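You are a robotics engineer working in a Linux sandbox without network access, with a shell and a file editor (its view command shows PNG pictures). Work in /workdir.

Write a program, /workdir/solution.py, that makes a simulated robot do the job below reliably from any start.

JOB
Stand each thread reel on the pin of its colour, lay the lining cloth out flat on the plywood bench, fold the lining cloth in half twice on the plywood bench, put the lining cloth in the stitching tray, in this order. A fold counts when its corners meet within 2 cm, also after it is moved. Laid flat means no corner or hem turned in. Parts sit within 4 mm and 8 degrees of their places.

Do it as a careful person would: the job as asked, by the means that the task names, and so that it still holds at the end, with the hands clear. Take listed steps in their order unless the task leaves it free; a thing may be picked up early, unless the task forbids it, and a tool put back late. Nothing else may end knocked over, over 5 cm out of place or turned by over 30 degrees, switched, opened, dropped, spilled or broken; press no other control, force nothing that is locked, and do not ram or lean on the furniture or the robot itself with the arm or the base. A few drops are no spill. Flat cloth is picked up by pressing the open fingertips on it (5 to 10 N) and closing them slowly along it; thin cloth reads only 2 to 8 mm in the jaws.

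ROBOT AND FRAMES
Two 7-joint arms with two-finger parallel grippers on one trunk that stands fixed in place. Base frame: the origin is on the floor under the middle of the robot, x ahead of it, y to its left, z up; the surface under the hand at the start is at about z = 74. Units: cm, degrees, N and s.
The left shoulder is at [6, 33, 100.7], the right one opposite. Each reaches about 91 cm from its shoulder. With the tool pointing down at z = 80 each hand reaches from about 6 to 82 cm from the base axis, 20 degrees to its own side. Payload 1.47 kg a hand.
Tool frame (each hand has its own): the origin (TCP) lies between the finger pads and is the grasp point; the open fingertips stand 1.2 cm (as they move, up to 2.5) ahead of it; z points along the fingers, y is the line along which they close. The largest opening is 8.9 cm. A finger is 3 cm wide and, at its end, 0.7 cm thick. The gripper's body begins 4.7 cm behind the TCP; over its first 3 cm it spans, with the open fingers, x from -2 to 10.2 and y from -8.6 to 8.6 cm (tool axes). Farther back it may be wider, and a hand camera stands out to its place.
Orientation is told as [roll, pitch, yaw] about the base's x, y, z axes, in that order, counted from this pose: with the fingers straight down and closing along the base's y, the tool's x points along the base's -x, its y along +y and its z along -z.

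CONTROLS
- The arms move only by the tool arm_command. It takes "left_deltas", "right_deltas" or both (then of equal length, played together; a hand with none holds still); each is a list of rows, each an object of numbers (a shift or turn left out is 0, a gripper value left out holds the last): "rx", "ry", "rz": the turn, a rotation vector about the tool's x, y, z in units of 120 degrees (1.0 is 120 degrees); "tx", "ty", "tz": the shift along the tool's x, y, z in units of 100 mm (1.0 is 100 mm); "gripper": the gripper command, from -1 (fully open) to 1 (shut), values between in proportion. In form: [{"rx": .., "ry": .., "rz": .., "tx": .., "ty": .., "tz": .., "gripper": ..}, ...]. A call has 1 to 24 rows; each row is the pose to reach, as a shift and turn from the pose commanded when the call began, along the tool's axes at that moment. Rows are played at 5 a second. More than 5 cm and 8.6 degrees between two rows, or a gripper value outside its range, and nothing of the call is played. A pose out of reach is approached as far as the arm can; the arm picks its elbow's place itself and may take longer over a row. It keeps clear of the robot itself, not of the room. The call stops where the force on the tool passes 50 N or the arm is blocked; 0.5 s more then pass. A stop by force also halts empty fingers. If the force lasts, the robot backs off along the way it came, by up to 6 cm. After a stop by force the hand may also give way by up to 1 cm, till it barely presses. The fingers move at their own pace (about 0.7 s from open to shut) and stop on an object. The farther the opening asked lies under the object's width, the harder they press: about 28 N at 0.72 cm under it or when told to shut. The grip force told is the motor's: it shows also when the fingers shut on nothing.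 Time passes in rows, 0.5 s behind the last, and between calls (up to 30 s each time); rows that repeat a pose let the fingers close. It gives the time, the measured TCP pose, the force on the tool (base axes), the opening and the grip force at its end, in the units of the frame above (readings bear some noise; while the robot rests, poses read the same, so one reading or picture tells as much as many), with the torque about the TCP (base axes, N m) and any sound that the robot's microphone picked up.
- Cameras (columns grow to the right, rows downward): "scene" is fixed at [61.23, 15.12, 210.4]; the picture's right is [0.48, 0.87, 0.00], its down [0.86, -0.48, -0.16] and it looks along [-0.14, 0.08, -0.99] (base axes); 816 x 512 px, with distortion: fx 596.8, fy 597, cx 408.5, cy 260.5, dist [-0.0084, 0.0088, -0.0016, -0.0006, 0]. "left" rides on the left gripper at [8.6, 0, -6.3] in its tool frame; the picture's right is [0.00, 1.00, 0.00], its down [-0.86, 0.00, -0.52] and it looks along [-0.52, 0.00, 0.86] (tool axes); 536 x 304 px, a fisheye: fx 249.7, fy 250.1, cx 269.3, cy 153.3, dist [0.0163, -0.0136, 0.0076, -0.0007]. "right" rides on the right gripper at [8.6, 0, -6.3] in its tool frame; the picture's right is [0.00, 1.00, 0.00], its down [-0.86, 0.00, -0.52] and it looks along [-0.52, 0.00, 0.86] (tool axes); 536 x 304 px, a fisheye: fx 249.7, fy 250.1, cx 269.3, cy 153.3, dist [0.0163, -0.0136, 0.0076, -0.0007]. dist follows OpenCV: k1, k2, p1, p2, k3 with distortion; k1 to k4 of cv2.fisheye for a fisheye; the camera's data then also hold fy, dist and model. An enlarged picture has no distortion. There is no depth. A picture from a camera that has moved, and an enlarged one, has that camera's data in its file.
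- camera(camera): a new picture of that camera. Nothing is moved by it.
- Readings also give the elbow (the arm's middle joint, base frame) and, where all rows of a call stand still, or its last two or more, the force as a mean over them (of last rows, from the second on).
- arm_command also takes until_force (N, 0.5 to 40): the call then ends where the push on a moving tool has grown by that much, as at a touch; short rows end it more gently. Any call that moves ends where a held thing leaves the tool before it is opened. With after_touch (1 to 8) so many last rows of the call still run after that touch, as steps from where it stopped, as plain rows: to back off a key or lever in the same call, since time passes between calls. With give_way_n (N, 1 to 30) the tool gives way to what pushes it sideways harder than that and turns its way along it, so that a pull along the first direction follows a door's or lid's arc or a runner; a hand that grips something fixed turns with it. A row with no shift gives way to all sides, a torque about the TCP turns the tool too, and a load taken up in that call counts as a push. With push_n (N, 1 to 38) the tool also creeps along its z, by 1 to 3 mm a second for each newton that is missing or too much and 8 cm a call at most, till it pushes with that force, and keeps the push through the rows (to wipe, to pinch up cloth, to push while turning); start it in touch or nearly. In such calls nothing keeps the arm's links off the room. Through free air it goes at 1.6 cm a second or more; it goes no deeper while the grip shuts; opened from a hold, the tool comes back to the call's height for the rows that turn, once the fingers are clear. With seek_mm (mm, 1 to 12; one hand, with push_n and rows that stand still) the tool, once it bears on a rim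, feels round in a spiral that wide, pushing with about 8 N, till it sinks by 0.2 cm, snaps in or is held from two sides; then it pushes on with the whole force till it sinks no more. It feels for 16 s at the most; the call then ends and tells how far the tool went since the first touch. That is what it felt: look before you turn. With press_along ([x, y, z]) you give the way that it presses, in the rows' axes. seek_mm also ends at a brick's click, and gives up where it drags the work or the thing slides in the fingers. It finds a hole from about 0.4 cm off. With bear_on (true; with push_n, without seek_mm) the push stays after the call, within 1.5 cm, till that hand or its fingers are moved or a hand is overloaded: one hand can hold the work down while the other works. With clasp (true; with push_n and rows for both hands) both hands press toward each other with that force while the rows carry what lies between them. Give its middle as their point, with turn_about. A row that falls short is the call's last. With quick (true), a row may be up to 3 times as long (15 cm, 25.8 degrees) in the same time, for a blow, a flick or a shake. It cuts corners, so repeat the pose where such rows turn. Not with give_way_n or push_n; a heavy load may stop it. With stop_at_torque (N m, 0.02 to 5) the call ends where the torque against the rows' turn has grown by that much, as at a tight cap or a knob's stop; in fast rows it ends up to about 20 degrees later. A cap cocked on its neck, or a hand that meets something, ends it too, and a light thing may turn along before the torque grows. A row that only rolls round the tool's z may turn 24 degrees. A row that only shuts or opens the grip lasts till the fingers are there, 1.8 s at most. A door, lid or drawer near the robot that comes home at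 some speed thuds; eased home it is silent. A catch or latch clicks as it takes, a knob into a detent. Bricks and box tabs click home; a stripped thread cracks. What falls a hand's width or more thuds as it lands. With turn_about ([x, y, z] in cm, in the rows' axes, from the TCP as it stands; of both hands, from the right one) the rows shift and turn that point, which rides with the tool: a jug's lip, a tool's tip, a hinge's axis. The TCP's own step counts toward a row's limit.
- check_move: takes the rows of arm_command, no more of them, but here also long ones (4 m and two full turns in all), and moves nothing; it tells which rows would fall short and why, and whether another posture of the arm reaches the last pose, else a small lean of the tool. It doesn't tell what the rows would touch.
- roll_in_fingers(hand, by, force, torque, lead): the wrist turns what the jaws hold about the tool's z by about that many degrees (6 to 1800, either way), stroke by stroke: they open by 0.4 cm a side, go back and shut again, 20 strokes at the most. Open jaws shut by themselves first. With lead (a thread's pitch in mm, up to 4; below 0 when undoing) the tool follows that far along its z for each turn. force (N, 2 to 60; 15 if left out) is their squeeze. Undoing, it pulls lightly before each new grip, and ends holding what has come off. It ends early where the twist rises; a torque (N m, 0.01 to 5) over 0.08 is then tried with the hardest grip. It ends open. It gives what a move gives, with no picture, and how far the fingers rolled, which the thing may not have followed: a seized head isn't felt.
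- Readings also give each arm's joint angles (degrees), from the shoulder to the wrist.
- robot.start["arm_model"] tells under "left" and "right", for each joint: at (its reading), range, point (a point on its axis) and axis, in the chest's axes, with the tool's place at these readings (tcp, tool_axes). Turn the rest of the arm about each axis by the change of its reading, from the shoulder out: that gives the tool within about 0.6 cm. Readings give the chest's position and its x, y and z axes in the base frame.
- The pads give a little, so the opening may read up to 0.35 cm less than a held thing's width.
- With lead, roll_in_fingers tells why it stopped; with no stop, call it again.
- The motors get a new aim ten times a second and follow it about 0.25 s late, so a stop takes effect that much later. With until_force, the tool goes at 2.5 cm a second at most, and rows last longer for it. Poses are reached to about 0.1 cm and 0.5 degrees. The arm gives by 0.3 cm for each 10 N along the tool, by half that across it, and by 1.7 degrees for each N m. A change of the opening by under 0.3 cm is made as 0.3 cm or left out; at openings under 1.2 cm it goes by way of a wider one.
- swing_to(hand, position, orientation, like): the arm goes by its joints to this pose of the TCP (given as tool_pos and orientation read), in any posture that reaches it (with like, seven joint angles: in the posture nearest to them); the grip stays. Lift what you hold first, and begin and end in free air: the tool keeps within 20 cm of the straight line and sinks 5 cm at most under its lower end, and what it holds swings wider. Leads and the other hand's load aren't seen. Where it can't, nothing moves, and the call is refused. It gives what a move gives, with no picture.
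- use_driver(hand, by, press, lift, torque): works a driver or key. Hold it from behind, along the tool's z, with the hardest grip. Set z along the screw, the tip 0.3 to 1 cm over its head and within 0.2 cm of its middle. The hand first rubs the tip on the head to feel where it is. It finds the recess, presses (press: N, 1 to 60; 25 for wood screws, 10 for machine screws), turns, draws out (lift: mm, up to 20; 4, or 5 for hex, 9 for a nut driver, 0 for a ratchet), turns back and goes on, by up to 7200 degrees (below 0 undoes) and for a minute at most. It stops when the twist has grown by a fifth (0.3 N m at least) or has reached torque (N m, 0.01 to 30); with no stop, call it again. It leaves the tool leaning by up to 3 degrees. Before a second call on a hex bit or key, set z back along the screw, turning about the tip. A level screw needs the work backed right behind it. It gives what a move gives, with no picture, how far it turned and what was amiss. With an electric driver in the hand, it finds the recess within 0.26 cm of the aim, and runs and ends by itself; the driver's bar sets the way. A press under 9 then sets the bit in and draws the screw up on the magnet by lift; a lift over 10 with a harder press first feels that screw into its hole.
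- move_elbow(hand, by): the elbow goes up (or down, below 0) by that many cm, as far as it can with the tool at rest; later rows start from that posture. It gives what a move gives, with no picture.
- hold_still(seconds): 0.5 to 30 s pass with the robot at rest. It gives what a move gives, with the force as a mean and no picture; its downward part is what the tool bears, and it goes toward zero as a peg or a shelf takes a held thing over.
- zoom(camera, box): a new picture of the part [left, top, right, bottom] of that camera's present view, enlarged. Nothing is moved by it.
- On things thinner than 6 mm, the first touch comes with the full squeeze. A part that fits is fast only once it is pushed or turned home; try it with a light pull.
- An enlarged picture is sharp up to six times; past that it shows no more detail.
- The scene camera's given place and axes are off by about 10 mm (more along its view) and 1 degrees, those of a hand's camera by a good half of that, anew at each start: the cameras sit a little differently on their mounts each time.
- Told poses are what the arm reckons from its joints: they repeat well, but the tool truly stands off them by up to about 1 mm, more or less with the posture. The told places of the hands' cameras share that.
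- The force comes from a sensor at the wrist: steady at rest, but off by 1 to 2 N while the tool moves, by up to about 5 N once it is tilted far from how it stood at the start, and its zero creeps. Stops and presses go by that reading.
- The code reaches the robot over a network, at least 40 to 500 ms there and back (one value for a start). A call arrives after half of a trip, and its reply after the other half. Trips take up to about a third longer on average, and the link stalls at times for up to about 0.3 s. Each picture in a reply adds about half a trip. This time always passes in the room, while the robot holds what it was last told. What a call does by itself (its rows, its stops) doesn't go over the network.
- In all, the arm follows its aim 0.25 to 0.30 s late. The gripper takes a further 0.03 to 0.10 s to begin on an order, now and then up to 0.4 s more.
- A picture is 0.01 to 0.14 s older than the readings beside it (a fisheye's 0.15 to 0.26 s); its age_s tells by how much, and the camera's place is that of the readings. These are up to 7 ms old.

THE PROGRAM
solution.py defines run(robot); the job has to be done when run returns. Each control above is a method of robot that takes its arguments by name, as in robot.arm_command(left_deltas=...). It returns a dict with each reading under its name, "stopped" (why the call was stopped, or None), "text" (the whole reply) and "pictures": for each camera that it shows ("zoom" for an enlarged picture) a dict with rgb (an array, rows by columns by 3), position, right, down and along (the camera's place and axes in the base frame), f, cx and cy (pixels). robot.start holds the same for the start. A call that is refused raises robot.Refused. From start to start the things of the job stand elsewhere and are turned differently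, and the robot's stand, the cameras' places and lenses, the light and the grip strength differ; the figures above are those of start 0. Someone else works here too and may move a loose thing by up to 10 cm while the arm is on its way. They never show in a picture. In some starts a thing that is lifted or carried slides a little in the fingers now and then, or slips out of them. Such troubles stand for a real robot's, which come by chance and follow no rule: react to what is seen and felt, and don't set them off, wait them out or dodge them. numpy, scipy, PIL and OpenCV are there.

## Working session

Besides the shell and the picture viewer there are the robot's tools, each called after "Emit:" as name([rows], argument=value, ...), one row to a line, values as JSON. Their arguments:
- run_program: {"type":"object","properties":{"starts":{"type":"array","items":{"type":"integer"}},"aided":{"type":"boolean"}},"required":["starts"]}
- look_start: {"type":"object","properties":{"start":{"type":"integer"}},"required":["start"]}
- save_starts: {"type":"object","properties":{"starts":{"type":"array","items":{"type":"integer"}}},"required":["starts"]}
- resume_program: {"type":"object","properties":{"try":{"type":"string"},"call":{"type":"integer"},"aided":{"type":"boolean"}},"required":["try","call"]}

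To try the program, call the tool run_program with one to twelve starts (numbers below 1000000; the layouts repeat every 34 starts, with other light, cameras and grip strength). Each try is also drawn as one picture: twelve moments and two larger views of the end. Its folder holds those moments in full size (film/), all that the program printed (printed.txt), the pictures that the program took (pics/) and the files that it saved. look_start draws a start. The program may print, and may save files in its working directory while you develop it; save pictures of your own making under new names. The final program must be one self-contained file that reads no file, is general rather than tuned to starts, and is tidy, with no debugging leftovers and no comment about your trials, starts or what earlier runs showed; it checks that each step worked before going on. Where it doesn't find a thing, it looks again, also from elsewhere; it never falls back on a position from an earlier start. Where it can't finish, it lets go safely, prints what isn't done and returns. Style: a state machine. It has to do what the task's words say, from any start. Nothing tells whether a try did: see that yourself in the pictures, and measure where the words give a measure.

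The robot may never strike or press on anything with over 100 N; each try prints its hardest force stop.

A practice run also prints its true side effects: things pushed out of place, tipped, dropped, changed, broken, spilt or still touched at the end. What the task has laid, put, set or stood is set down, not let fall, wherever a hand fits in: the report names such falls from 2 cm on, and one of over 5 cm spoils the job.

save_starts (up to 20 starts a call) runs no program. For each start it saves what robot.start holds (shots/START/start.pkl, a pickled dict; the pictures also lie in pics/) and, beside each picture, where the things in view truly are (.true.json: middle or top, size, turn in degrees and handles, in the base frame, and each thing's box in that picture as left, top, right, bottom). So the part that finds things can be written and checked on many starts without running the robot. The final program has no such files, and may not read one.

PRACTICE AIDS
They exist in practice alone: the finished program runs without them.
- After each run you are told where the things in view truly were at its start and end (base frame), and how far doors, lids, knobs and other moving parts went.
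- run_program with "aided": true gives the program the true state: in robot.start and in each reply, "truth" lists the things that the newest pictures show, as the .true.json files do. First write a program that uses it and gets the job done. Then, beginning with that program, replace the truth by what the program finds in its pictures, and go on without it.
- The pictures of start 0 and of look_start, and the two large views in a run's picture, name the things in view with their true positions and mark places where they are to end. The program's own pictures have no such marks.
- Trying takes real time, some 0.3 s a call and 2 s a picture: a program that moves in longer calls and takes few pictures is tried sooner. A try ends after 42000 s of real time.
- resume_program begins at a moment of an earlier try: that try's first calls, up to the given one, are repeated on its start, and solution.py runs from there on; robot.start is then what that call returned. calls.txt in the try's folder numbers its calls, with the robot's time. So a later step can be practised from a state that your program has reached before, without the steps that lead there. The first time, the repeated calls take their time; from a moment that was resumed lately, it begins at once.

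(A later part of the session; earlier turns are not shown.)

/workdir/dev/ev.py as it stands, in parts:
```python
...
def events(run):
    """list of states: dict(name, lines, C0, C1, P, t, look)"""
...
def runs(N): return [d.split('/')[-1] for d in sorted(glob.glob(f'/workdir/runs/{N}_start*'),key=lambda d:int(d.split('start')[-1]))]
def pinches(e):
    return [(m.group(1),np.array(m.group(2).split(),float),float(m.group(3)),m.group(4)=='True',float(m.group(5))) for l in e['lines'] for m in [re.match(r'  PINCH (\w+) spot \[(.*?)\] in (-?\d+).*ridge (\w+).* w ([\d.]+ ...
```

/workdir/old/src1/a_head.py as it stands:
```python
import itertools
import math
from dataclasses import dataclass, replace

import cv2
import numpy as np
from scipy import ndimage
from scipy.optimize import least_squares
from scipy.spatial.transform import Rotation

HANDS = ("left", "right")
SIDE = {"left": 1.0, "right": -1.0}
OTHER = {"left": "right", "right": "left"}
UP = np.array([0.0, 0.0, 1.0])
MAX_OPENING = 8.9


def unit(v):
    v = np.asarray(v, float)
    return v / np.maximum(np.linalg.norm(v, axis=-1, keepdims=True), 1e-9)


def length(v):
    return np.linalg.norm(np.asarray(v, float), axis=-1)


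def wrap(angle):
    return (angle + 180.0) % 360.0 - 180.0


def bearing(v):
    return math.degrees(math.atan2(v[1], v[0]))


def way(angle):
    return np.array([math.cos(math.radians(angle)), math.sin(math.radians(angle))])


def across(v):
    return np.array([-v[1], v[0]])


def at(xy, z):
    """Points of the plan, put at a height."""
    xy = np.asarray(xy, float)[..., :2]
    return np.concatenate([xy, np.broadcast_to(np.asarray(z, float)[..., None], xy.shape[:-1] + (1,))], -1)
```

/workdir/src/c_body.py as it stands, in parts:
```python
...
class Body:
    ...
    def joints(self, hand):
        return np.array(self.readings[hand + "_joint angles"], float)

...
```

```bash
cd /workdir/dev; cat > hg.py <<'E'
"""corners while a fold hangs, lands and is let go: along the crease / back / up, in the order of the hanging layers"""
from ev import *
kind=sys.argv[2]
for r in runs(sys.argv[1]):
    E=events(r); J={j['n']:j for j in map(json.loads,open(f'/workdir/runs/{r}/joints.jsonl'))}
    for i,e in enumerate(E[:-1]):
        if e['name'] in('fold','carry') and E[i-1].get('f')==kind and len(pinches(e))==2 and 'area' in E[i+1] and E[i+1]['area']<(900,600,600)[int(kind)]:
            k=next(j for j,l in enumerate(e['lines']) if l.startswith('  PINCH')); nC=sum(l.startswith('      C ') for l in e['lines'][:k])
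            Cs=e['Cs'][nC:]; H=lambda n:np.array([J[n][h+'_tool_pos'] for h in HANDS_]) if 0 else np.array([J[n][h+'_tool_pos'] for h in('left','right')])
            hi=max(range(len(Cs)),key=lambda j:(round(H(Cs[j][0])[:,2].mean()) if j<len(Cs)-1 else 0,j)); n,_,C=Cs[hi]; h=H(n); hl=H(Cs[-2][0]); C1=E[i+1]['C1']
            u=h[0,:2]-h[1,:2]; u/=np.linalg.norm(u); b=np.array([-u[1],u[0]]); b*=np.sign((h.mean(0)-hl.mean(0))[:2]@b)
            if kind!='0': u*=np.sign((C.mean(0)-h.mean(0))[:2]@u)
            f=lambda C,h:np.column_stack([(C-h.mean(0))[:,:2]@u,(C-h.mean(0))[:,:2]@b,C[:,2]-74])
            A,B,D=f(C,h),f(Cs[-2][2],hl),f(C1,hl); o=np.argsort(A[:,1]) if kind!='0' else np.lexsort((A[:,1],A[:,0]>0))
            print(r[9:],e['n'],[p[4] for p in pinches(e)],'hang u',A[o,0].round(1),'b',A[o,1].round(1),'z',A[o,2].round(1),'| end u',D[o,0].round(1),'b',D[o,1].round(1),'rel',(D-B)[o,1].round(1))
E
python hg.py 016 1 | sed 's/  */ /g' | cut -c1-220; echo;  python hg.py 016 0 | sed 's/  */ /g' | cut -c1-220
```

```text
1 246 [0.41, 0.33] hang u [10.6 12.6 9.8 9.1] b [-1.4 -0.6 1.4 2.1] z [1.6 4. 1.6 2.2] | end u [10.5 12.6 10.3 9.6] b [15.8 12.5 15.8 15.7] rel [ 0. 0. 0. -0.1]
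2 286 [0.33, 0.3] hang u [ 8.4 8.2 5.8 10.4] b [-2.6 -1. -0.8 1.9] z [4. 3.2 0.1 2.5] | end u [ 8. 8.7 6.5 10.6] b [12.7 14.1 18. 15.5] rel [0. 0. 0. 0.]
2 383 [0.37, 0.33] hang u [10.9 9.4 9.5 10.2] b [-2.1 0.9 1.4 2. ] z [2.2 2.7 0.3 2.3] | end u [11.7 10.4 10. 10.6] b [14.9 15.4 17.2 15.8] rel [0. 0. 0. 0.]
3 219 [0.29, 0.59] hang u [ 6.6 9.9 10.5 8.8] b [-3.5 -2. 0.7 1.4] z [0.1 2.7 2. 1.8] | end u [ 7.2 11. 10.9 10. ] b [19.5 14.1 15.8 16. ] rel [0. 0.1 0. 0. ]
3 307 [0.33, 0.29] hang u [0.1 3. 8.3 9.9] b [-10.3 -2.1 -0.9 0.3] z [0.3 0.1 2.4 2. ] | end u [ 1.7 -0.1 9.4 10.4] b [10.2 16.3 14.5 16. ] rel [0. 0.1 0. 0.2]
4 148 [0.32, 0.29] hang u [ 9.8 9.3 9.9 10.6] b [-2.9 -0.5 0.3 3.2] z [2.8 2.7 1. 3.1] | end u [11.6 11.4 11.3 11.7] b [13.7 13.8 16.6 15.1] rel [-0. 0. 0.1 0.1]
4 415 [0.32, 0.29] hang u [10.3 9.5 7.9 10.2] b [-1.9 0.1 1. 1.8] z [2.6 0.7 3.5 2.5] | end u [11.6 9.9 7.6 10.4] b [13.9 17.1 12.8 15.6] rel [0. 0.1 0.1 0.1]
9 218 [0.53, 0.64] hang u [9. 6.2 9.4 9.9] b [-5.1 -2.5 -1. -0.4] z [3.6 0.1 1.4 2.5] | end u [ 8. 6.6 9.9 10.3] b [12.7 18.6 16.2 15.3] rel [ 0.1 0. 0.1 -0.1]
9 369 [0.64, 0.33] hang u [ 9. 9.4 7.6 10.3] b [-2.4 -0.1 0.6 2.1] z [3.2 1.9 0.8 2.2] | end u [ 9.7 9.8 8.1 10.6] b [11.6 15.8 16.6 15.6] rel [0. 0. 0. 0.]
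10 112 [0.31, 0.68] hang u [10.1 10.6 10.9 5.6] b [-1.8 -1.7 1.9 2.9] z [2.7 2.9 3.1 1.2] | end u [ 7.9 8.6 10.2 5.2] b [16.2 15.8 16.2 17.8] rel [0. 0. 0.1 0. ]
13 90 [0.35, 0.29] hang u [ 7.6 10.4 10.5 10.7] b [-2.9 -0.5 1.5 2.5] z [1.1 2.7 1.9 2.3] | end u [ 8.1 11.5 11.1 11.2] b [16.2 14.1 15.5 15.3] rel [0. 0. 0. 0.]
13 243 [0.33, 0.68] hang u [ 8.1 10.2 9.6 9.3] b [-1.2 -1. -0.1 -0.1] z [0.7 2.2 2.4 2.5] | end u [ 8.8 10.6 10.6 10. ] b [17.1 13.9 14.2 15.5] rel [0. 0. 0.1 0.1]
16 225 [0.32, 0.29] hang u [10.8 10.7 9.5 8.9] b [-2.3 -1. 2.6 2.7] z [1. 2.1 3.8 1.4] | end u [10.9 10.5 9.4 9.1] b [14. 14.2 14.6 16.7] rel [0. 0.1 0.1 0.1]
16 370 [0.29, 0.32] hang u [9.2 9.3 9.8 8.2] b [-2.4 0.8 0.9 2. ] z [3. 0.1 2.1 0.3] | end u [9.4 9.8 9.8 8.5] b [11.9 16.5 15.3 17.1] rel [-0. 0. 0. 0.]
17 335 [0.59, 0.37] hang u [10.3 10.9 10.1 9.9] b [-1.9 0.8 0.9 1.1] z [2. 2.1 2.5 2.1] | end u [10.3 10.8 10.6 10.4] b [13.4 15.9 15.6 15.5] rel [0. 0. 0. 0.]
20 92 [0.31, 0.31] hang u [10.3 10.5 10. 10.7] b [-2.1 -1. 0.4 2.4] z [2.5 2.1 0.1 2.6] | end u [10.7 10.8 9.6 10.4] b [14.9 15.1 18. 15.8] rel [0. 0. 0. 0.]
22 299 [0.32, 0.28] hang u [10.1 9.1 9.4 12.9] b [-0.9 -0.8 0.4 0.6] z [2.2 0.1 2.7 4.3] | end u [10.4 9.2 9.3 13. ] b [14.6 17.4 15.5 13. ] rel [0. 0. 0.1 0.1]
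22 436 [0.28, 0.28] hang u [10.9 8.5 8. 10.6] b [-2.2 -0.6 -0.1 2.2] z [2.2 0.1 0.1 2.6] | end u [11.2 9.9 9. 11. ] b [14.3 17.6 17.3 15.4] rel [0. 0. 0. 0.]

1 220 [0.18, 0.18] hang u [-18.5 -17.6 17.8 18.9] b [1.5 3.4 1.6 2.1] z [1. 2.4 1.1 1. ] | end u [-18.7 -18.9 18.2 18.3] b [20.6 19.8 20.2 20.7] rel [0. 0. 0. 0.]
2 159 [0.18, 0.18] hang u [-17.6 -18.2 18.8 18.8] b [0.7 0.9 2.1 2.2] z [1.2 1.1 1. 1.2] | end u [-17.8 -18.1 19.1 18.9] b [20.4 20.3 20.3 20.4] rel [0. 0. 0. 0.]
2 273 [0.18, 0.22] hang u [-16.7 -17.5 19.5 17. ] b [-0.1 4. 0.4 2. ] z [0.4 1.3 1.7 2.2] | end u [-16.7 -19.4 18.8 16.2] b [18.5 19.7 20.1 20. ] rel [0. 0. 0. 0.]
2 371 [0.18, 0.18] hang u [-18.3 -17.4 17.9 19.7] b [-0.5 1.1 -0.2 2.1] z [0.7 0.7 1.8 0.9] | end u [-18.6 -18.1 16.7 19.4] b [20.6 20.6 18.9 20.9] rel [0. 0. 0. 0.]
3 207 [0.2, 0.24] hang u [-18.7 -18.3 19.1 18.7] b [0.4 2.2 0.4 0.5] z [1.1 1.1 0.8 1.5] | end u [-19. -18.2 19.3 18.7] b [19.8 20.5 20.4 20.2] rel [0. 0. 0. 0.]
3 295 [0.2, 0.2] hang u [-19. -17.8 16.5 19.3] b [-1.7 0.6 0.8 1.7] z [0.9 0.8 2.3 1.2] | end u [-18.8 -17.8 16. 19.5] b [19.6 19.5 18.3 19.3] rel [0. 0. 0. 0.]
4 93 [0.19, 0.19] hang u [-17. -17. 19.1 19.2] b [1.3 5.1 0.4 0.7] z [1.6 2.1 1.5 3.4] | end u [-17.4 -17.5 19.8 19.8] b [20.4 20.8 19.3 16.3] rel [0. 0.1 0. 0. ]
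4 134 [0.19, 0.19] hang u [-17.7 -17.3 18.7 18.5] b [ 1.5 5. -0.4 3. ] z [1.6 2.5 1. 1.5] | end u [-17.5 -17.8 19.5 19. ] b [20.5 20. 19.6 19.8] rel [0. 0. 0. 0.]
4 285 [0.19, 0.19] hang u [-18. -16.7 18.4 18.9] b [0.5 1. 0.8 2.3] z [1.6 2.6 1.8 1.6] | end u [-18.7 -18. 18.9 18.6] b [19.9 20.2 19.9 20.6] rel [0. 0. 0. 0.]
4 403 [0.19, 0.19] hang u [-16. -18.2 19.6 18.5] b [-1.6 2.8 0. 0.9] z [3.1 1.5 2.3 1.3] | end u [-15.7 -18. 19.8 19. ] b [18.7 20.1 19.3 18.5] rel [ 0. -0.1 -0.1 -0.1]
8 113 [0.21, 0.21] hang u [-17.7 -18.3 19. 18.9] b [0.6 1.5 2.1 2.2] z [0.9 1.2 1.4 1.3] | end u [-18.1 -18.2 19.3 19. ] b [20.8 20.6 20.5 20.6] rel [0. 0. 0. 0.]
8 332 [0.21, 0.21] hang u [-17.6 -19.6 17.5 18.9] b [-3.2 -0.4 -0.9 1.3] z [2.6 0.7 0.1 2.5] | end u [-18.4 -20.3 17. 18.8] b [17.8 19.5 22.2 18.3] rel [ 0. 0. -0.1 -0.1]
9 204 [0.2, 0.2] hang u [-17.7 -17.7 19.2 19. ] b [0.5 0.6 0.8 1.9] z [0.8 1. 2. 1.6] | end u [-18.4 -18.2 18.6 18.5] b [20.5 20.6 20. 20.7] rel [0. 0. 0. 0.]
9 357 [0.2, 0.15] hang u [-17.1 -18.1 19.1 18.4] b [0.3 2.7 0.1 2.4] z [1.1 1.3 2.5 1.2] | end u [-17. -18.2 19.8 19.3] b [21. 20.6 18.3 20.5] rel [0. 0. 0. 0.]
10 100 [0.19, 0.19] hang u [-17.2 -17.9 18.6 19. ] b [ 1.1 1.5 -0.3 0.8] z [1.2 0.9 4. 1.1] | end u [-17. -18.4 20. 19.1] b [20.2 20.3 16.8 20.1] rel [0. 0. 0. 0.1]
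10 279 [0.19, 0.19] hang u [-17.8 -16.5 15.7 20.5] b [ 1.7 3.9 -5.3 0.2] z [1. 1.2 2.4 3.5] | end u [-18.4 -16.2 16. 20.7] b [21. 21.4 14.9 17.3] rel [0. 0. 0. 0.]
13 76 [0.2, 0.2] hang u [-18.7 -18.1 18.1 18.6] b [1.8 2.2 1.1 2. ] z [1.7 1. 1. 1.3] | end u [-18.9 -18.2 18.4 19.1] b [20. 20.6 20.5 20.4] rel [0. 0.1 0. 0. ]
13 228 [0.2, 0.2] hang u [-18. -19.2 17.5 16.1] b [-1.3 2.6 -1.7 0.3] z [1.2 1.5 1.9 2.4] | end u [-18.5 -19.1 18.6 18. ] b [20. 19.9 19.6 19.9] rel [ 0. -0.1 0. 0. ]
16 213 [0.19, 0.19] hang u [-18.2 -17.1 18.9 18.3] b [0.8 2.3 0.1 0.3] z [1.4 2. 1.1 1.7] | end u [-18.5 -17.3 18.8 18.2] b [20. 19.5 20.2 19.6] rel [0. 0. 0. 0.]
16 356 [0.19, 0.19] hang u [-18.7 -17.3 18.2 18.8] b [0.6 3.2 1.7 1.9] z [0.6 1.9 1.3 1.1] | end u [-19.1 -17.7 18.3 18.8] b [20.2 19.2 20.3 20.1] rel [ 0. 0. 0. -0.1]
17 151 [0.67, 0.18] hang u [-17.3 -17.5 18.7 18.5] b [-3.2 -3.1 0.2 1.9] z [0.2 0.3 0.6 1. ] | end u [-18.7 -18.9 18.1 17.9] b [20.3 19.9 20.3 20.1] rel [0. 0. 0. 0.1]
17 322 [0.18, 0.18] hang u [-17.3 -18.3 18.8 18.2] b [-1.5 1.6 1.5 1.6] z [0.6 0.8 1.3 1.2] | end u [-18.4 -18.8 18.7 18. ] b [20.2 20.1 20.4 20.1] rel [0. 0. 0. 0.]
20 80 [0.21, 0.21] hang u [-19.2 -18.1 18.3 18.5] b [0.5 3.3 1.5 2.2] z [0.7 1.2 1.2 1.6] | end u [-19.3 -18.7 18.4 18.7] b [20.4 20.3 20.4 20.2] rel [0. 0. 0. 0.1]
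22 285 [0.2, 0.2] hang u [-16.8 -18.1 20.1 18.9] b [-5.4 -1.2 -1.2 1.7] z [0.1 2.8 1. 1.2] | end u [-17.7 -19.2 19.7 18.4] b [22.2 18.6 20.5 21. ] rel [0. 0. 0. 0.]
22 371 [0.2, 0.2] hang u [-17.2 -17.9 19. 18.8] b [1.7 1.9 3. 3.1] z [1.9 1.2 1.8 1.3] | end u [-18.1 -18.4 19.1 18.9] b [20.6 20.4 20.7 20.8] rel [0. 0. 0. 0.]
22 424 [0.2, 0.2] hang u [-18. -18.5 19. 18.2] b [-0.4 2. -1.3 1.5] z [2.4 0.9 1.4 1. ] | end u [-18.5 -18.6 19.2 18.5] b [20.2 20.3 20.3 20.5] rel [0. 0. 0. 0.]
```

```bash
cd /workdir; ls; wc -l src/*.py exp/*.py; cat build.sh; cat src/a_head.py
```

```text
__pycache__
build.sh
dev
exp
old
pics
runs
shots
solution.py
src
start0
tmp
    71 src/a_head.py
   222 src/b_arm.py
   276 src/c_body.py
   143 src/d_view.py
   232 src/e_find.py
   142 src/e_outline.py
   240 src/f_world.py
   384 src/g_reels.py
   507 src/h_cloth.py
    40 src/z_main.py
    86 exp/dbg.py
    33 exp/e1.py
    31 exp/e2.py
    98 exp/e3.py
    18 exp/quick.py
     5 exp/reelonly.py
    30 exp/res.py
    12 exp/x1.py
    76 exp/x2.py
    18 exp/x3.py
    24 exp/x4.py
    75 exp/x5.py
    23 exp/x6.py
  2786 total
#!/bin/bash
cd /workdir; cat src/*.py "$@" > solution.py; python -c "import ast;ast.parse(open('/workdir/solution.py').read())"
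import itertools
import math
from collections import Counter
from contextlib import suppress
from dataclasses import dataclass, replace
from functools import cached_property

import cv2
import numpy as np
from scipy import ndimage
from scipy.optimize import least_squares
from scipy.spatial.transform import Rotation

HANDS = ("left", "right")
SIDE = {"left": 1.0, "right": -1.0}
OTHER = {"left": "right", "right": "left"}
UP = np.array([0.0, 0.0, 1.0])
MAX_OPENING = 8.9

# Sizes of the things of the job, in cm.
BENCH_Z, BENCH_DEPTH, BENCH_WIDTH = 74.0, 79.0, 116.5
BOARD_HALF, BOARD_THICKNESS = (15.0, 4.0), 0.9
REEL_RADIUS, REEL_HEIGHT, BORE_RADIUS = 1.5, 5.6, 0.46
TRAY_HALF, TRAY_RIM_Z, TRAY_FLOOR_Z = (14.0, 19.0), 77.5, 74.5
TRAY_BAY, TRAY_BAY_HALF = (0.0, -3.5), (13.0, 14.5)
PIN_ROW, PIN_SPACING, PIN_TOP_Z = 14.7, 5.4, 79.5
DISC_RADIUS, DISC_Z = 2.2, 76.0
SEATED_TOP_Z = DISC_Z + REEL_HEIGHT
CLOTH_SIDES, CLOTH_THICKNESS = (37.1, 43.0), 0.2
COLOURS = ("pink", "black", "white", "blue", "yellow")


def unit(v):
    v = np.asarray(v, float)
    return v / np.maximum(np.linalg.norm(v, axis=-1, keepdims=True), 1e-9)


def length(v):
    return np.linalg.norm(np.asarray(v, float), axis=-1)


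def wrap(angle):
    return (angle + 180.0) % 360.0 - 180.0


def bearing(v):
    return math.degrees(math.atan2(v[1], v[0]))


def way(angle):
    return np.array([math.cos(math.radians(angle)), math.sin(math.radians(angle))])


def across(v):
    return np.array([-v[1], v[0]])


def at(xy, z):
    """Points of the plan, put at a height."""
    xy = np.asarray(xy, float)[..., :2]
    return np.concatenate([xy, np.broadcast_to(np.asarray(z, float)[..., None], xy.shape[:-1] + (1,))], -1)


def turning(vector):
    """The matrix of a rotation vector in degrees."""
    return cv2.Rodrigues(np.radians(np.asarray(vector, float)))[0]


def spokes(count):
    angles = np.arange(count) * 2 * np.pi / count
    return np.column_stack([np.cos(angles), np.sin(angles)])
```

```bash
cd /workdir; cat src/h_cloth.py | head -420
```

```text
# ---------------------------------------------------------------- states: the cloth

PINCH_OPENING, STROKE_START = 5.5, 2.2
ARM_GIVE = 0.035  # cm for each newton
LAYER = 0.1  # cm of pressed cloth
CLOTH_AREA = CLOTH_SIDES[0] * CLOTH_SIDES[1]
P = dict(opening=(5.0, 8.7), force=(10.0, 12.0), lean=(20.0, 20.0), drag=((6.0, 2.0), (6.0, 2.0)), inset=(2.0, 2.3), tilt=(0, 18),
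         sweep=False, carry=2, carrydepth=3.0, carrystep=0.3, rim=True, laydrag=(6.0, 3.0), step=-0.05,
         ridge=True, margin=1.75, pleat=4.0, ridgeinset=1.3, topple=True, flat=1.1)


@dataclass(frozen=True)
class Pinch:
    """Both fingers pressed on the cloth, to meet at a spot. They move evenly; or one stays on the
    spot, higher by a step, while the other sweeps toward it."""
    spot: np.ndarray
    sweep: np.ndarray
    opening: float
    force: float = 10.0
    layers: int = 1
    step: float = None

    def pose(self, turn, opening, z):
        if self.step is None:
            return turn.touching(at(self.spot, z + LAYER * (self.layers - 1)), opening)
        tip = math.degrees(math.asin(self.step / (max(opening, 2.0) + 1.4)))
        return turn.leaning(tip * self.sweep).touching(at(self.spot - opening / 2 * self.sweep, z + LAYER * (self.layers - 1)), opening)


def trail(hang, first, last):
    """Runs and heights by which a hanging cloth is laid down: it is dragged when its hem first
    touches, so that this trails, and again at last."""
    touch = hang + first + last
    return [(touch + 1.5, hang + 1.5), (touch - 1.5, hang - 1.5), (touch - 1.5 - first, hang - 3.5), (last + 3.0, 2.5), (0.0, 0.0)]


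class ClothStates:
    """The states that lay the cloth out, fold it and put it in the tray."""

    def begin_cloth(self):
        self.place.heap = []
        self.fallback = self.recover_cloth
        return self.look_at_cloth

    def look_at_cloth(self):
        """Tells from the cloth's outline how far the job has come, and so what is next."""
        last, self.cloth = self.cloth, self.place.cloth_outline()
        self.folds = self.folds_seen()
        if self.folds is None or self.folds > len(self.closed):
            self.folds, self.closed = None, []
            gain = self.cloth.area - (last.area if last else 0.0)
            if self.nearly_flat() and (not self.smoothed or self.smoothed < 3 and gain > 8.0):
                return self.smooth_cloth
            self.tries["stuck"] = 0 if gain > 0.04 * self.cloth.area else self.tries["stuck"] + 1
            return self.lift_cloth
        self.closed = self.closed[:self.folds]
        if self.folds < 2:
            return self.fold_cloth
        return None if self.place.in_tray(self.cloth.rim) else self.carry_cloth

    def folds_seen(self):
        """How often the cloth is neatly folded, 0 if it lies flat; None if it is neither."""
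        sides = self.cloth.sides
        for halved in itertools.product((0, 1), (0, 1)):
            folds = sum(halved)
            wanted = np.tile(np.divide(CLOTH_SIDES, np.exp2(halved)), 2)
            off = min(np.abs(np.roll(sides, k) - wanted).max() for k in (0, 1))
            if max(off, self.cloth.unevenness) < (P["flat"], 2.5, 3.5)[folds]:
                return folds
        return None

    def nearly_flat(self):
        return self.cloth.area > 0.88 * CLOTH_AREA and self.cloth.unevenness < 4.0

    def cloth_routes(self, options, **how):
        if not all(options.values()):
            return []
        if len(options) == 1:
            how["other"] = self.place.parking(OTHER[next(iter(options))]).postures
        return self.body.routes_together(options, PINCH_OPENING, self.place.blocks(), **how)

    def pinch_options(self, hand, pinches, outboard, onward, inboard_tilt=0):
        """The ways to take one of some pinches and go on, best with the camera outboard; onward
        yields costs and further poses for a pinch and a turn of the tool."""
        grips = []
        for (rank, pinch), side, more in itertools.product(enumerate(pinches), (90, -90), (0, 7, -7, 16, -16, 28, -28, 42, -42)):
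            heading = bearing(pinch.sweep) + side
            camera_in = way(heading) @ outboard < 0
            turn = self.body.arm[hand].unwound(Pose.tilted(at(pinch.spot, BENCH_Z), heading, more + inboard_tilt * (2 * camera_in - 1)))
            grip = pinch.pose(turn, pinch.opening, BENCH_Z)
            grips.append((abs(more) + 40 * rank + 10 * camera_in, [grip.at_height(TRAVEL_Z), grip], (pinch, turn)))
        clear = [route.keys for route in self.body.routes(hand, grips, PINCH_OPENING, self.place.blocks()) if route.room > 0]
        grips = sorted((grip for grip in grips if any(grip[1] is keys for keys in clear)), key=lambda grip: grip[0])
        return [(cost + more, keys + poses, note) for cost, keys, note in grips[:9] for more, poses in onward(*note)]

    def approach(self, routes):
        for hand in set(HANDS) - {route.hand for route in routes}:
            self.place.park(hand)
        for route in sorted(routes, key=lambda route: -route.keys[0].pos[0]):
            self.place.go(route)
        self.body.move({**{route.hand: route.keys[1].raised(7.0) for route in routes},
                        "open": {route.hand: route.note[0].opening for route in routes}})

    def press(self, grips, openings):
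        """Puts the fingers down on the cloth. grips: for each hand a pinch and the turn of the
        tool. Returns the poses aimed at, and the height to which each hand has to go for its force."""
        body = self.body

        def poses(z):
            return {hand: pinch.pose(turn, openings[hand], z) for hand, (pinch, turn) in grips.items()}

        free = {hand: body.force(hand)[2] for hand in grips}
        over = [{**poses(BENCH_Z + 1.8), "speed": 10.0, "open": openings}] * any(body.pose(h).tips[2] > BENCH_Z + 3.0 for h in grips)
        body.move(*over, {**poses(BENCH_Z), "speed": 4.0})
        return poses(BENCH_Z), {
            hand: BENCH_Z + ARM_GIVE * np.clip(body.force(hand)[2] - free[hand] - pinch.force, -20.0, 10.0 * (pinch.step is None))
            for hand, (pinch, _) in grips.items()}

    def pinch(self, grips):
        """Presses the open fingers on the cloth, shuts them along the bench and eases off."""
        aims, heights = self.press(grips, {hand: pinch.opening for hand, (pinch, _) in grips.items()})
        count = round(4 + 1.4 * max(pinch.opening for pinch, _ in grips.values()))
        tracks = {}
        for hand, (pinch, turn) in grips.items():
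            openings = [pinch.opening, *np.linspace(pinch.opening, 0.0, count), 0.0, 0.0]
            tracks[hand] = [(pinch.pose(turn, opening, heights[hand] if opening > 0.3 else BENCH_Z + 0.2), opening)
                            for opening in openings]
        self.holding = {**self.holding, **grips}
        self.body.check(self.body.play(tracks, aims))
        self.note_holds()

    def note_holds(self):
        self.holding = {hand: grip for hand, grip in self.holding.items() if self.body.opening(hand) > 0.05}

    def stroke(self, grips, start):
        """Presses the fingers on the cloth, opens them along the bench from an opening on and takes them up."""
        aims, heights = self.press(grips, dict.fromkeys(grips, start))
        tracks = {}
        for hand, (pinch, turn) in grips.items():
            z = heights[hand]
            steps = [(start, z)] + [(opening, z) for opening in np.linspace(max(start, 1.3), pinch.opening, 9)]
            steps += [(pinch.opening, height) for height in (z, z + 1.0, *np.linspace(z + 4.0, TRAVEL_Z - 2.0, 4))]
            tracks[hand] = [(pinch.pose(turn, opening, height), opening) for opening, height in steps]
        self.holding = {}
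        self.body.check(self.body.play(tracks, aims))

    # Laying it out.

    def places_to_lay(self, width, front=28.0):
        """Frames for the cloth's near edge on the bare bench, the best first."""
        place = self.place
        depth = CLOTH_SIDES[int(width < np.mean(CLOTH_SIDES))]
        shape = Grid((0.0, -0.5), (1.01, 0.51), 1 / 16).points(0.0)[..., :2].reshape(-1, 2) * [depth, width]
        frames = [Frame(place.corner + [ahead, aside], turn) for ahead in (3.0, 5.5, 8.0, 11.0)
                  for aside in np.arange(45.0, 95.0) for turn in range(-20, 21, 4)]
        blocks = [block(place.tray.centre, TRAY_HALF, yaw=place.tray.yaw, rounding=1.0), *place.board_blocks()]
        points = np.array([frame.place(shape) for frame in frames])
        free = gaps(at(points, BENCH_Z - 30.0), blocks).min(1)
        nearest = points[..., 0].min(1)
        cost = (4 * np.maximum(2.5 - free, 0) - 0.3 * np.minimum(free, 6.0) + 6 * np.maximum(place.corner[0] + 2.5 - nearest, 0)
                + 0.3 * np.abs(nearest - front) + np.array([abs(f.yaw) / 5 + abs(f.centre[1]) / 10 for f in frames]))
        best = []
        for k in np.argsort(cost)[:400]:
            if all(length(frames[k].centre - f.centre) + abs(frames[k].yaw - f.yaw) / 4 > 2.4 for f in best):
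                best.append(frames[k])
        return best[:14]

    def lift_routes(self, tips, pleated):
        """Routes on which hands take tips of the cloth and hold it up between them, ready to be
        stretched. They sweep its hem up, or gather pleats that run in from the hem."""
        points = {hand: tip.point for hand, tip in tips.items()}
        middle = self.cloth.rim.mean(0)
        chords = {hand: points.get(OTHER[hand], middle) - points[hand] for hand in tips}
        overhang = P["margin"] + P["pleat"] if pleated else 2.0
        width = np.clip(length(chords["left"]) - 2 * overhang - 1.0, 17.0, 30.0) if len(tips) == 2 else 0.0
        hang = self.lane.place([26.0, 0.0])
        options = {}
        for hand, tip in tips.items():
            toward = 1 if (tip.ways[0] - tip.ways[1]) @ chords[hand] > 0 else -1
            along = tip.ways[toward < 0]
            swing = wrap(-90 * SIDE[hand] - bearing(chords[hand])) + wrap(bearing(chords[hand]) - bearing(along))
            end = hang + [0.0, SIDE[hand] * width / 2]
            turned = width / 2 * unit(unit(-chords[hand]) + [0.0, SIDE[hand]])
            midway = (np.mean(list(points.values()), 0) + hang) / 2 + turned

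            def onward(pinch, turn, arm=self.body.arm[hand], swing=swing * (width > 0), midway=midway, end=end):
                for lean in (0.0, 25.0):
                    yield lean / 5, [turn.touching(at(pinch.spot, BENCH_Z + 9.0)),
                                     arm.reaching(at(midway, 102.0), turn.heading + swing / 2, lean * way(arm.outward(midway))),
                                     arm.reaching(at(end, 122.0), turn.heading + swing, lean * way(arm.outward(end)))]

            inward, halving = toward * across(along), unit(np.add(*tip.ways))
            pinches = [Pinch(tip.point + (2.0 + skew / 40) * along + 4.0 * inward, way(skew) @ [inward, along], PINCH_OPENING, step=0.0)
                       for skew in (0.0, 40.0)]
            if pleated:
                pinches = [Pinch(tip.corner + overhang * along + P["ridgeinset"] * inward, along, P["pleat"], step=0.0)]
            options[hand] = self.pinch_options(hand, pinches, -halving, onward)
        return self.cloth_routes(options)

    def lays_away(self, routes):
        """Whether the cloth is to be trailed away from the robot, to keep its upper side up."""
        if len(routes) < 2 or self.cloth.area < 0.6 * CLOTH_AREA:
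            return False
        spots = {route.hand: route.note[0].spot for route in routes}
        return (self.cloth.rim.mean(0) - spots["right"]) @ across(spots["left"] - spots["right"]) > 0

    def lift_choices(self):
        """Yields lists of ways to take the cloth, the best first: by two tips, or else by one."""
        cloth = self.cloth
        pairs = [pair for pair in itertools.combinations(cloth.tips, 2) if length(pair[0].point - pair[1].point) > 17]
        pairs.sort(key=lambda pair: -cloth.worth(*pair))
        stuck = self.tries["stuck"] % 4 if cloth.area < 0.8 * CLOTH_AREA else 0
        for pair in pairs[stuck // 2:8] if stuck < 3 else []:
            hem = cloth.area > 0.6 * CLOTH_AREA and length(pair[0].point - pair[1].point) > 30.0 and cloth.worth(*pair) > 1.0
            for pleated in (True, False) if hem and P["ridge"] else (False,):
                yield [dict(zip(HANDS, pair)), dict(zip(HANDS, pair[::-1]))], pleated
        for tip in sorted(cloth.tips, key=lambda tip: -tip.quality):
            yield [{hand: tip} for hand in HANDS], False

    def lift_cloth(self):
        """Takes the cloth by what look like the ends of an edge, holds it up and stretches it."""
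        body = self.body
        self.lane = self.places_to_lay(CLOTH_SIDES[0])[0]
        for ways, self.pleated in self.lift_choices():
            plans = [routes for tips in ways for routes in [self.lift_routes(tips, self.pleated)] if routes]
            if plans:
                break
        else:
            raise Setback("no hand can take the lining cloth")
        routes = min(plans, key=lambda routes: total_price(routes) + 30 * self.lays_away(routes))
        self.away, self.smoothed = self.lays_away(routes), 0
        self.approach(routes)
        grips = {route.hand: route.note for route in routes}
        self.pinch(grips)
        missed = {hand: (replace(pinch, spot=pinch.spot + 2.0 * unit(self.cloth.rim.mean(0) - pinch.spot)), turn)
                  for hand, (pinch, turn) in grips.items() if hand not in self.holding}
        if missed:
            body.move({hand: body.pose(hand).raised(4.0) for hand in missed})
            self.pinch(missed)
        if len(self.holding) < len(routes):
            raise Setback("the lining cloth is not in the fingers")
        body.move(*[{route.hand: route.keys[k] for route in routes} for k in (2, 3, 4)])
        if len(routes) == 2:
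            spare = (np.hypot(*CLOTH_SIDES) - 6.0 - length(routes[0].keys[4].tips - routes[1].keys[4].tips)) / 2
            body.attempt({r.hand: r.keys[4].shifted([0.0, SIDE[r.hand] * spare]) for r in routes}, speed=2.5,
                         until_force=2.5)
        return self.lay_cloth

    @property
    def overhang(self):
        """How much of the held hem lies beyond each hand."""
        return P["margin"] + P["pleat"] if self.pleated else 2.0

    def lay_routes(self, frame, width, away, drags):
        """Routes to trail the hanging cloth out in a frame, toward the robot or away from it."""
        hem = width + 2 * self.overhang
        span, inset = CLOTH_SIDES[int(hem < np.mean(CLOTH_SIDES))], P["ridgeinset"] if self.pleated else 3.0
        back = frame.axes[0] * (-1 if away else 1)
        *high, low, _ = trail(span - 3.0 + 4.0 * (hem < 32.0), *drags)
        options = {}
        for hand, (pinch, first_turn) in self.holding.items():
            arm, here = self.body.arm[hand], self.body.pose(hand)
            spot, heading = frame.place([span - inset if away else inset, SIDE[hand] * width / 2]), here.heading + frame.yaw
            sweep = way(bearing(pinch.sweep) + heading - first_turn.heading)
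            letting = Pinch(spot, sweep, 6.5)
            if self.pleated:
                letting = Pinch(spot, sweep, pinch.opening + 1.5, 6.0, step=0.0)
            elif P["topple"] and all(way(bearing(p.sweep) + self.body.pose(h).heading - t.heading) @ back > 0.5 for h, (p, t) in self.holding.items()):
                letting = Pinch(spot + 3.6 * sweep, sweep, 8.7, 6.0, step=P["step"])
            options[hand] = []
            for tilt, tip, lean in itertools.product((0, 14, -14, 28, -28), (0, 15, -15), (0, 20, 40)):
                turn = Pose.tilted(here.pos, heading, tilt).leaning(tip * sweep)
                keys = [here, *[arm.reaching(at(spot + run * back, BENCH_Z + height + 0.7), heading, lean * back) for run, height in high],
                        turn.touching(at(spot + low[0] * back, BENCH_Z + low[1] + 0.7)), turn.touching(at(spot, BENCH_Z + 0.7)),
                        letting.pose(turn, letting.opening, BENCH_Z), turn.to(at(spot, TRAVEL_Z))]
                options[hand].append((abs(tilt) + 3 * abs(tip) + lean / 2, keys, (letting, turn)))
        return self.cloth_routes(options, onward=True)

    def lay_cloth(self):
        """Lowers the hanging cloth while drawing it along, so that it trails out on the bench."""
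        body = self.body
        self.note_holds()
        if not self.holding:
            return self.recover_cloth
        for hand in set(HANDS) - set(self.holding):
            self.place.park(hand)
        width = length(body.pose("left").tips - body.pose("right").tips) - 0.8 if len(self.holding) == 2 else 0.0
        frames = self.places_to_lay(np.clip(width + 2 * self.overhang, *CLOTH_SIDES))
        widths = sorted({min(width, side + 1.0 - 2 * self.overhang) for side in CLOTH_SIDES}, reverse=True)
        drags = (P["laydrag"], (4.0, 0.0))
        ways = [(frame, widths[0], True, drag) for frame in frames[:8] for drag in drags if self.away]
        ways += [(frame, w, False, drag) for w in widths for frame in frames for drag in (*drags, (0.0, -6.0))]
        way_laid, routes = next(((how, routes) for how in ways for routes in [self.lay_routes(*how)] if routes), (None, None))
        if not routes:
            raise Setback("there is no way to lay the lining cloth down")
        self.way_laid = way_laid
        out, *lowering, down = ({route.hand: route.keys[k] for route in routes} for k in range(1, 6))
        body.move({**out, "wait": 0.6, "speed": 22.0}, *lowering, {**down, "speed": 8.0}, speed=16.0)
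        self.let_cloth_go({route.hand: route.note for route in routes})
        return self.look_at_cloth

    def let_cloth_go(self, grips):
        """Opens the fingers on the bench so that what they held is spread, and takes them up."""
        def leg(opening, z, **more):
            return {**{hand: pinch.pose(turn, opening, z) for hand, (pinch, turn) in grips.items()},
                    "open": dict.fromkeys(grips, opening), **more}

        if self.pleated:
            return self.stroke(grips, 0.0)
        if all(pinch.step is not None for pinch, _ in grips.values()):
            self.body.move({"open": dict.fromkeys(grips, STROKE_START), "wait": 0.4}, leg(STROKE_START, BENCH_Z + 0.6, speed=4.0))
            return self.stroke(grips, STROKE_START)
        self.body.move(*[leg(opening, BENCH_Z + 0.7, speed=3.0) for opening in np.linspace(STROKE_START, 6.5, 5)],
                       leg(6.5, BENCH_Z + 3.0, speed=8.0), leg(6.5, TRAVEL_Z - 2.0))
        self.holding = {}

    def strokes(self):
        """The strokes toward the places where the cloth is shortest of its whole outline."""
        cloth, wanting = self.cloth, []
        for corner, ahead, back, side in cloth.whole_corners():
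            near = cloth.shortfall(corner)
            inward = unit(max(near @ ahead, 0.3) * ahead + max(near @ back, 0.3) * back)
            aside = sum(1.5 * max(1 - 1.414 * (inward @ edge), 0.0) * edge for edge in (ahead, back))
            wanting.append((length(near) + 0.6, corner + aside, inward, length(near)))
            for point in corner + np.linspace(7.0, side - 7.0, 9)[:, None] * ahead:
                short = length(cloth.shortfall(point))
                wanting.append((short, point, across(ahead), short))
        strokes = []
        for need, point, inward, short in sorted(wanting, key=lambda want: -want[0]):
            opening = min(2 * short + 4.5, MAX_OPENING)
            if need > 1.3 and all(length(point - s.spot + s.opening * s.sweep) > 13.0 for s in strokes):
                strokes.append(Pinch(point + opening * inward, inward, opening, 7.0, step=P["step"]))
        return strokes[:4]

    def smooth_cloth(self):
        """Strokes out what is turned in: one finger holds the cloth while the other moves toward the edge."""
        self.smoothed += 1
        for stroke in sorted(self.strokes(), key=lambda stroke: stroke.spot[1]):
            def onward(pinch, turn):
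                yield 0.0, [pinch.pose(turn, STROKE_START, BENCH_Z)]

            plans = [self.cloth_routes({hand: self.pinch_options(hand, [stroke], 0 * stroke.sweep, onward)}) for hand in HANDS]
            for route in sorted(itertools.chain(*plans), key=lambda route: route.price)[:1]:
                self.place.park(OTHER[route.hand])
                self.place.go(route)
                self.stroke({route.hand: route.note}, STROKE_START)
        return self.look_at_cloth

    # Folding it.

    def trailing(self, hand, spot, back, turn, hang, drags, lean, z):
        """The poses to lower a hanging fold to a spot so that it trails out behind, and to leave it."""
        arm = self.body.arm[hand]
        poses = [arm.reaching(at(spot + run * back, z + height), turn.heading, turn.lean + (height < 3.0) * lean * back)
                 for run, height in trail(hang, *drags)]
        opened = poses[-1].touching(at(spot - 1.0 * back, z), 3.5)
        return poses + [opened, opened.at_height(TRAVEL_Z)]

    def fold_routes(self, crease, half, folds, swing, frame):
        """Routes for both hands to lift the cloth by the ends of a crease, swing it and lay it down in a frame."""
        plans = []
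        middle, back, opening = crease.mean(0), frame.axes[0], P["opening"][folds]
        hang = half - opening / 2
        for hands in (HANDS, HANDS[::-1]):
            options = {}
            for hand, end in zip(hands, crease):
                outboard, sweep = unit(end - middle), across(unit(crease[1] - crease[0]))
                pinch = Pinch(end - P["inset"][folds] * outboard, sweep, opening, P["force"][folds], 2 ** folds)
                spot = frame.centre + opening / 2 * back + Frame(np.zeros(2), swing).place(pinch.spot - middle)
                if folds and P["sweep"]:
                    pinch = replace(pinch, spot=pinch.spot + opening / 2 * sweep, step=0.0)

                def onward(pinch, turn, hand=hand, spot=spot):
                    up = self.body.arm[hand].reaching(at(pinch.spot, BENCH_Z + hang + 2.5), turn.heading, turn.lean)
                    for lean in (P["lean"][folds], 0.0, -15.0):
                        yield abs(lean - P["lean"][folds]), [up] + self.trailing(
                            hand, spot, back, turn.turned(swing, turn.pos), hang, P["drag"][folds], lean, BENCH_Z + 0.5 * 2 ** folds)

                options[hand] = self.pinch_options(hand, [pinch], outboard, onward, P["tilt"][folds])
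            plans.append(self.cloth_routes(options))
        return min(filter(None, plans), key=total_price, default=[])

    def plan_fold(self, corners, folds):
        """The price and the routes of the best next fold."""
        plans = [(math.inf, [], [])]
        sides = length(np.roll(corners, -1, 0) - corners)
        middles = (np.roll(corners, -1, 0) + corners) / 2
        home = self.places_to_lay(CLOTH_SIDES[0])[0].place([16.0, 0.0])
        for k in [np.argmax(sides[:2] + sides[2:])] if folds else (0, 1):
            crease, half = middles[k::2], sides[k::2].mean() / 2
            for swing, sign in itertools.product((0.0, 35.0, -35.0, 70.0, -70.0), (1, -1)):
                yaw = bearing(crease[1] - crease[0]) + swing + 90 * sign
                frame = Frame(home - (half / 2 + 2.0 * folds) * way(yaw), yaw)
                if min(plan[0] for plan in plans) < abs(swing) * 1.5:
                    continue
                routes = self.fold_routes(crease, half, folds, swing, frame)
                if routes:
                    reach = length(crease[1] - crease[0]) / 2
                    laid = frame.place([(0.0, -reach), (half, -reach), (half, reach), (0.0, reach)])
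                    closed = [Frame(np.zeros(2), swing).place(side) for side in self.closed] + [-way(yaw)]
                    then = self.plan_carry(laid, closed)[0] / 2 if folds else 0.0
                    plans.append((total_price(routes) + abs(swing) / 3 + min(then, 150) + 25 * (half < 20.0 and not folds), routes, closed))
        return min(plans, key=lambda plan: plan[0])

    def put_fold_down(self, routes):
        body = self.body
        *hung, touch, drag, low, down, opened, clear = ({route.hand: route.keys[k] for route in routes}
                                                        for k in range(2, len(routes[0].keys)))
        body.move(*hung, {"wait": 0.6}, speed=14.0)
        body.move(touch, drag, low, {**down, "speed": 6.0}, speed=10.0)
        body.move({**opened, "open": dict.fromkeys(opened, 3.5), "speed": 3.0, "wait": 0.2}, clear)
        self.holding = {}
        return self.look_at_cloth

    def fold_cloth(self):
        body = self.body
        _, routes, closed = self.plan_fold(self.cloth.corners, self.folds)
        self.tries["pinches"] += 1
```

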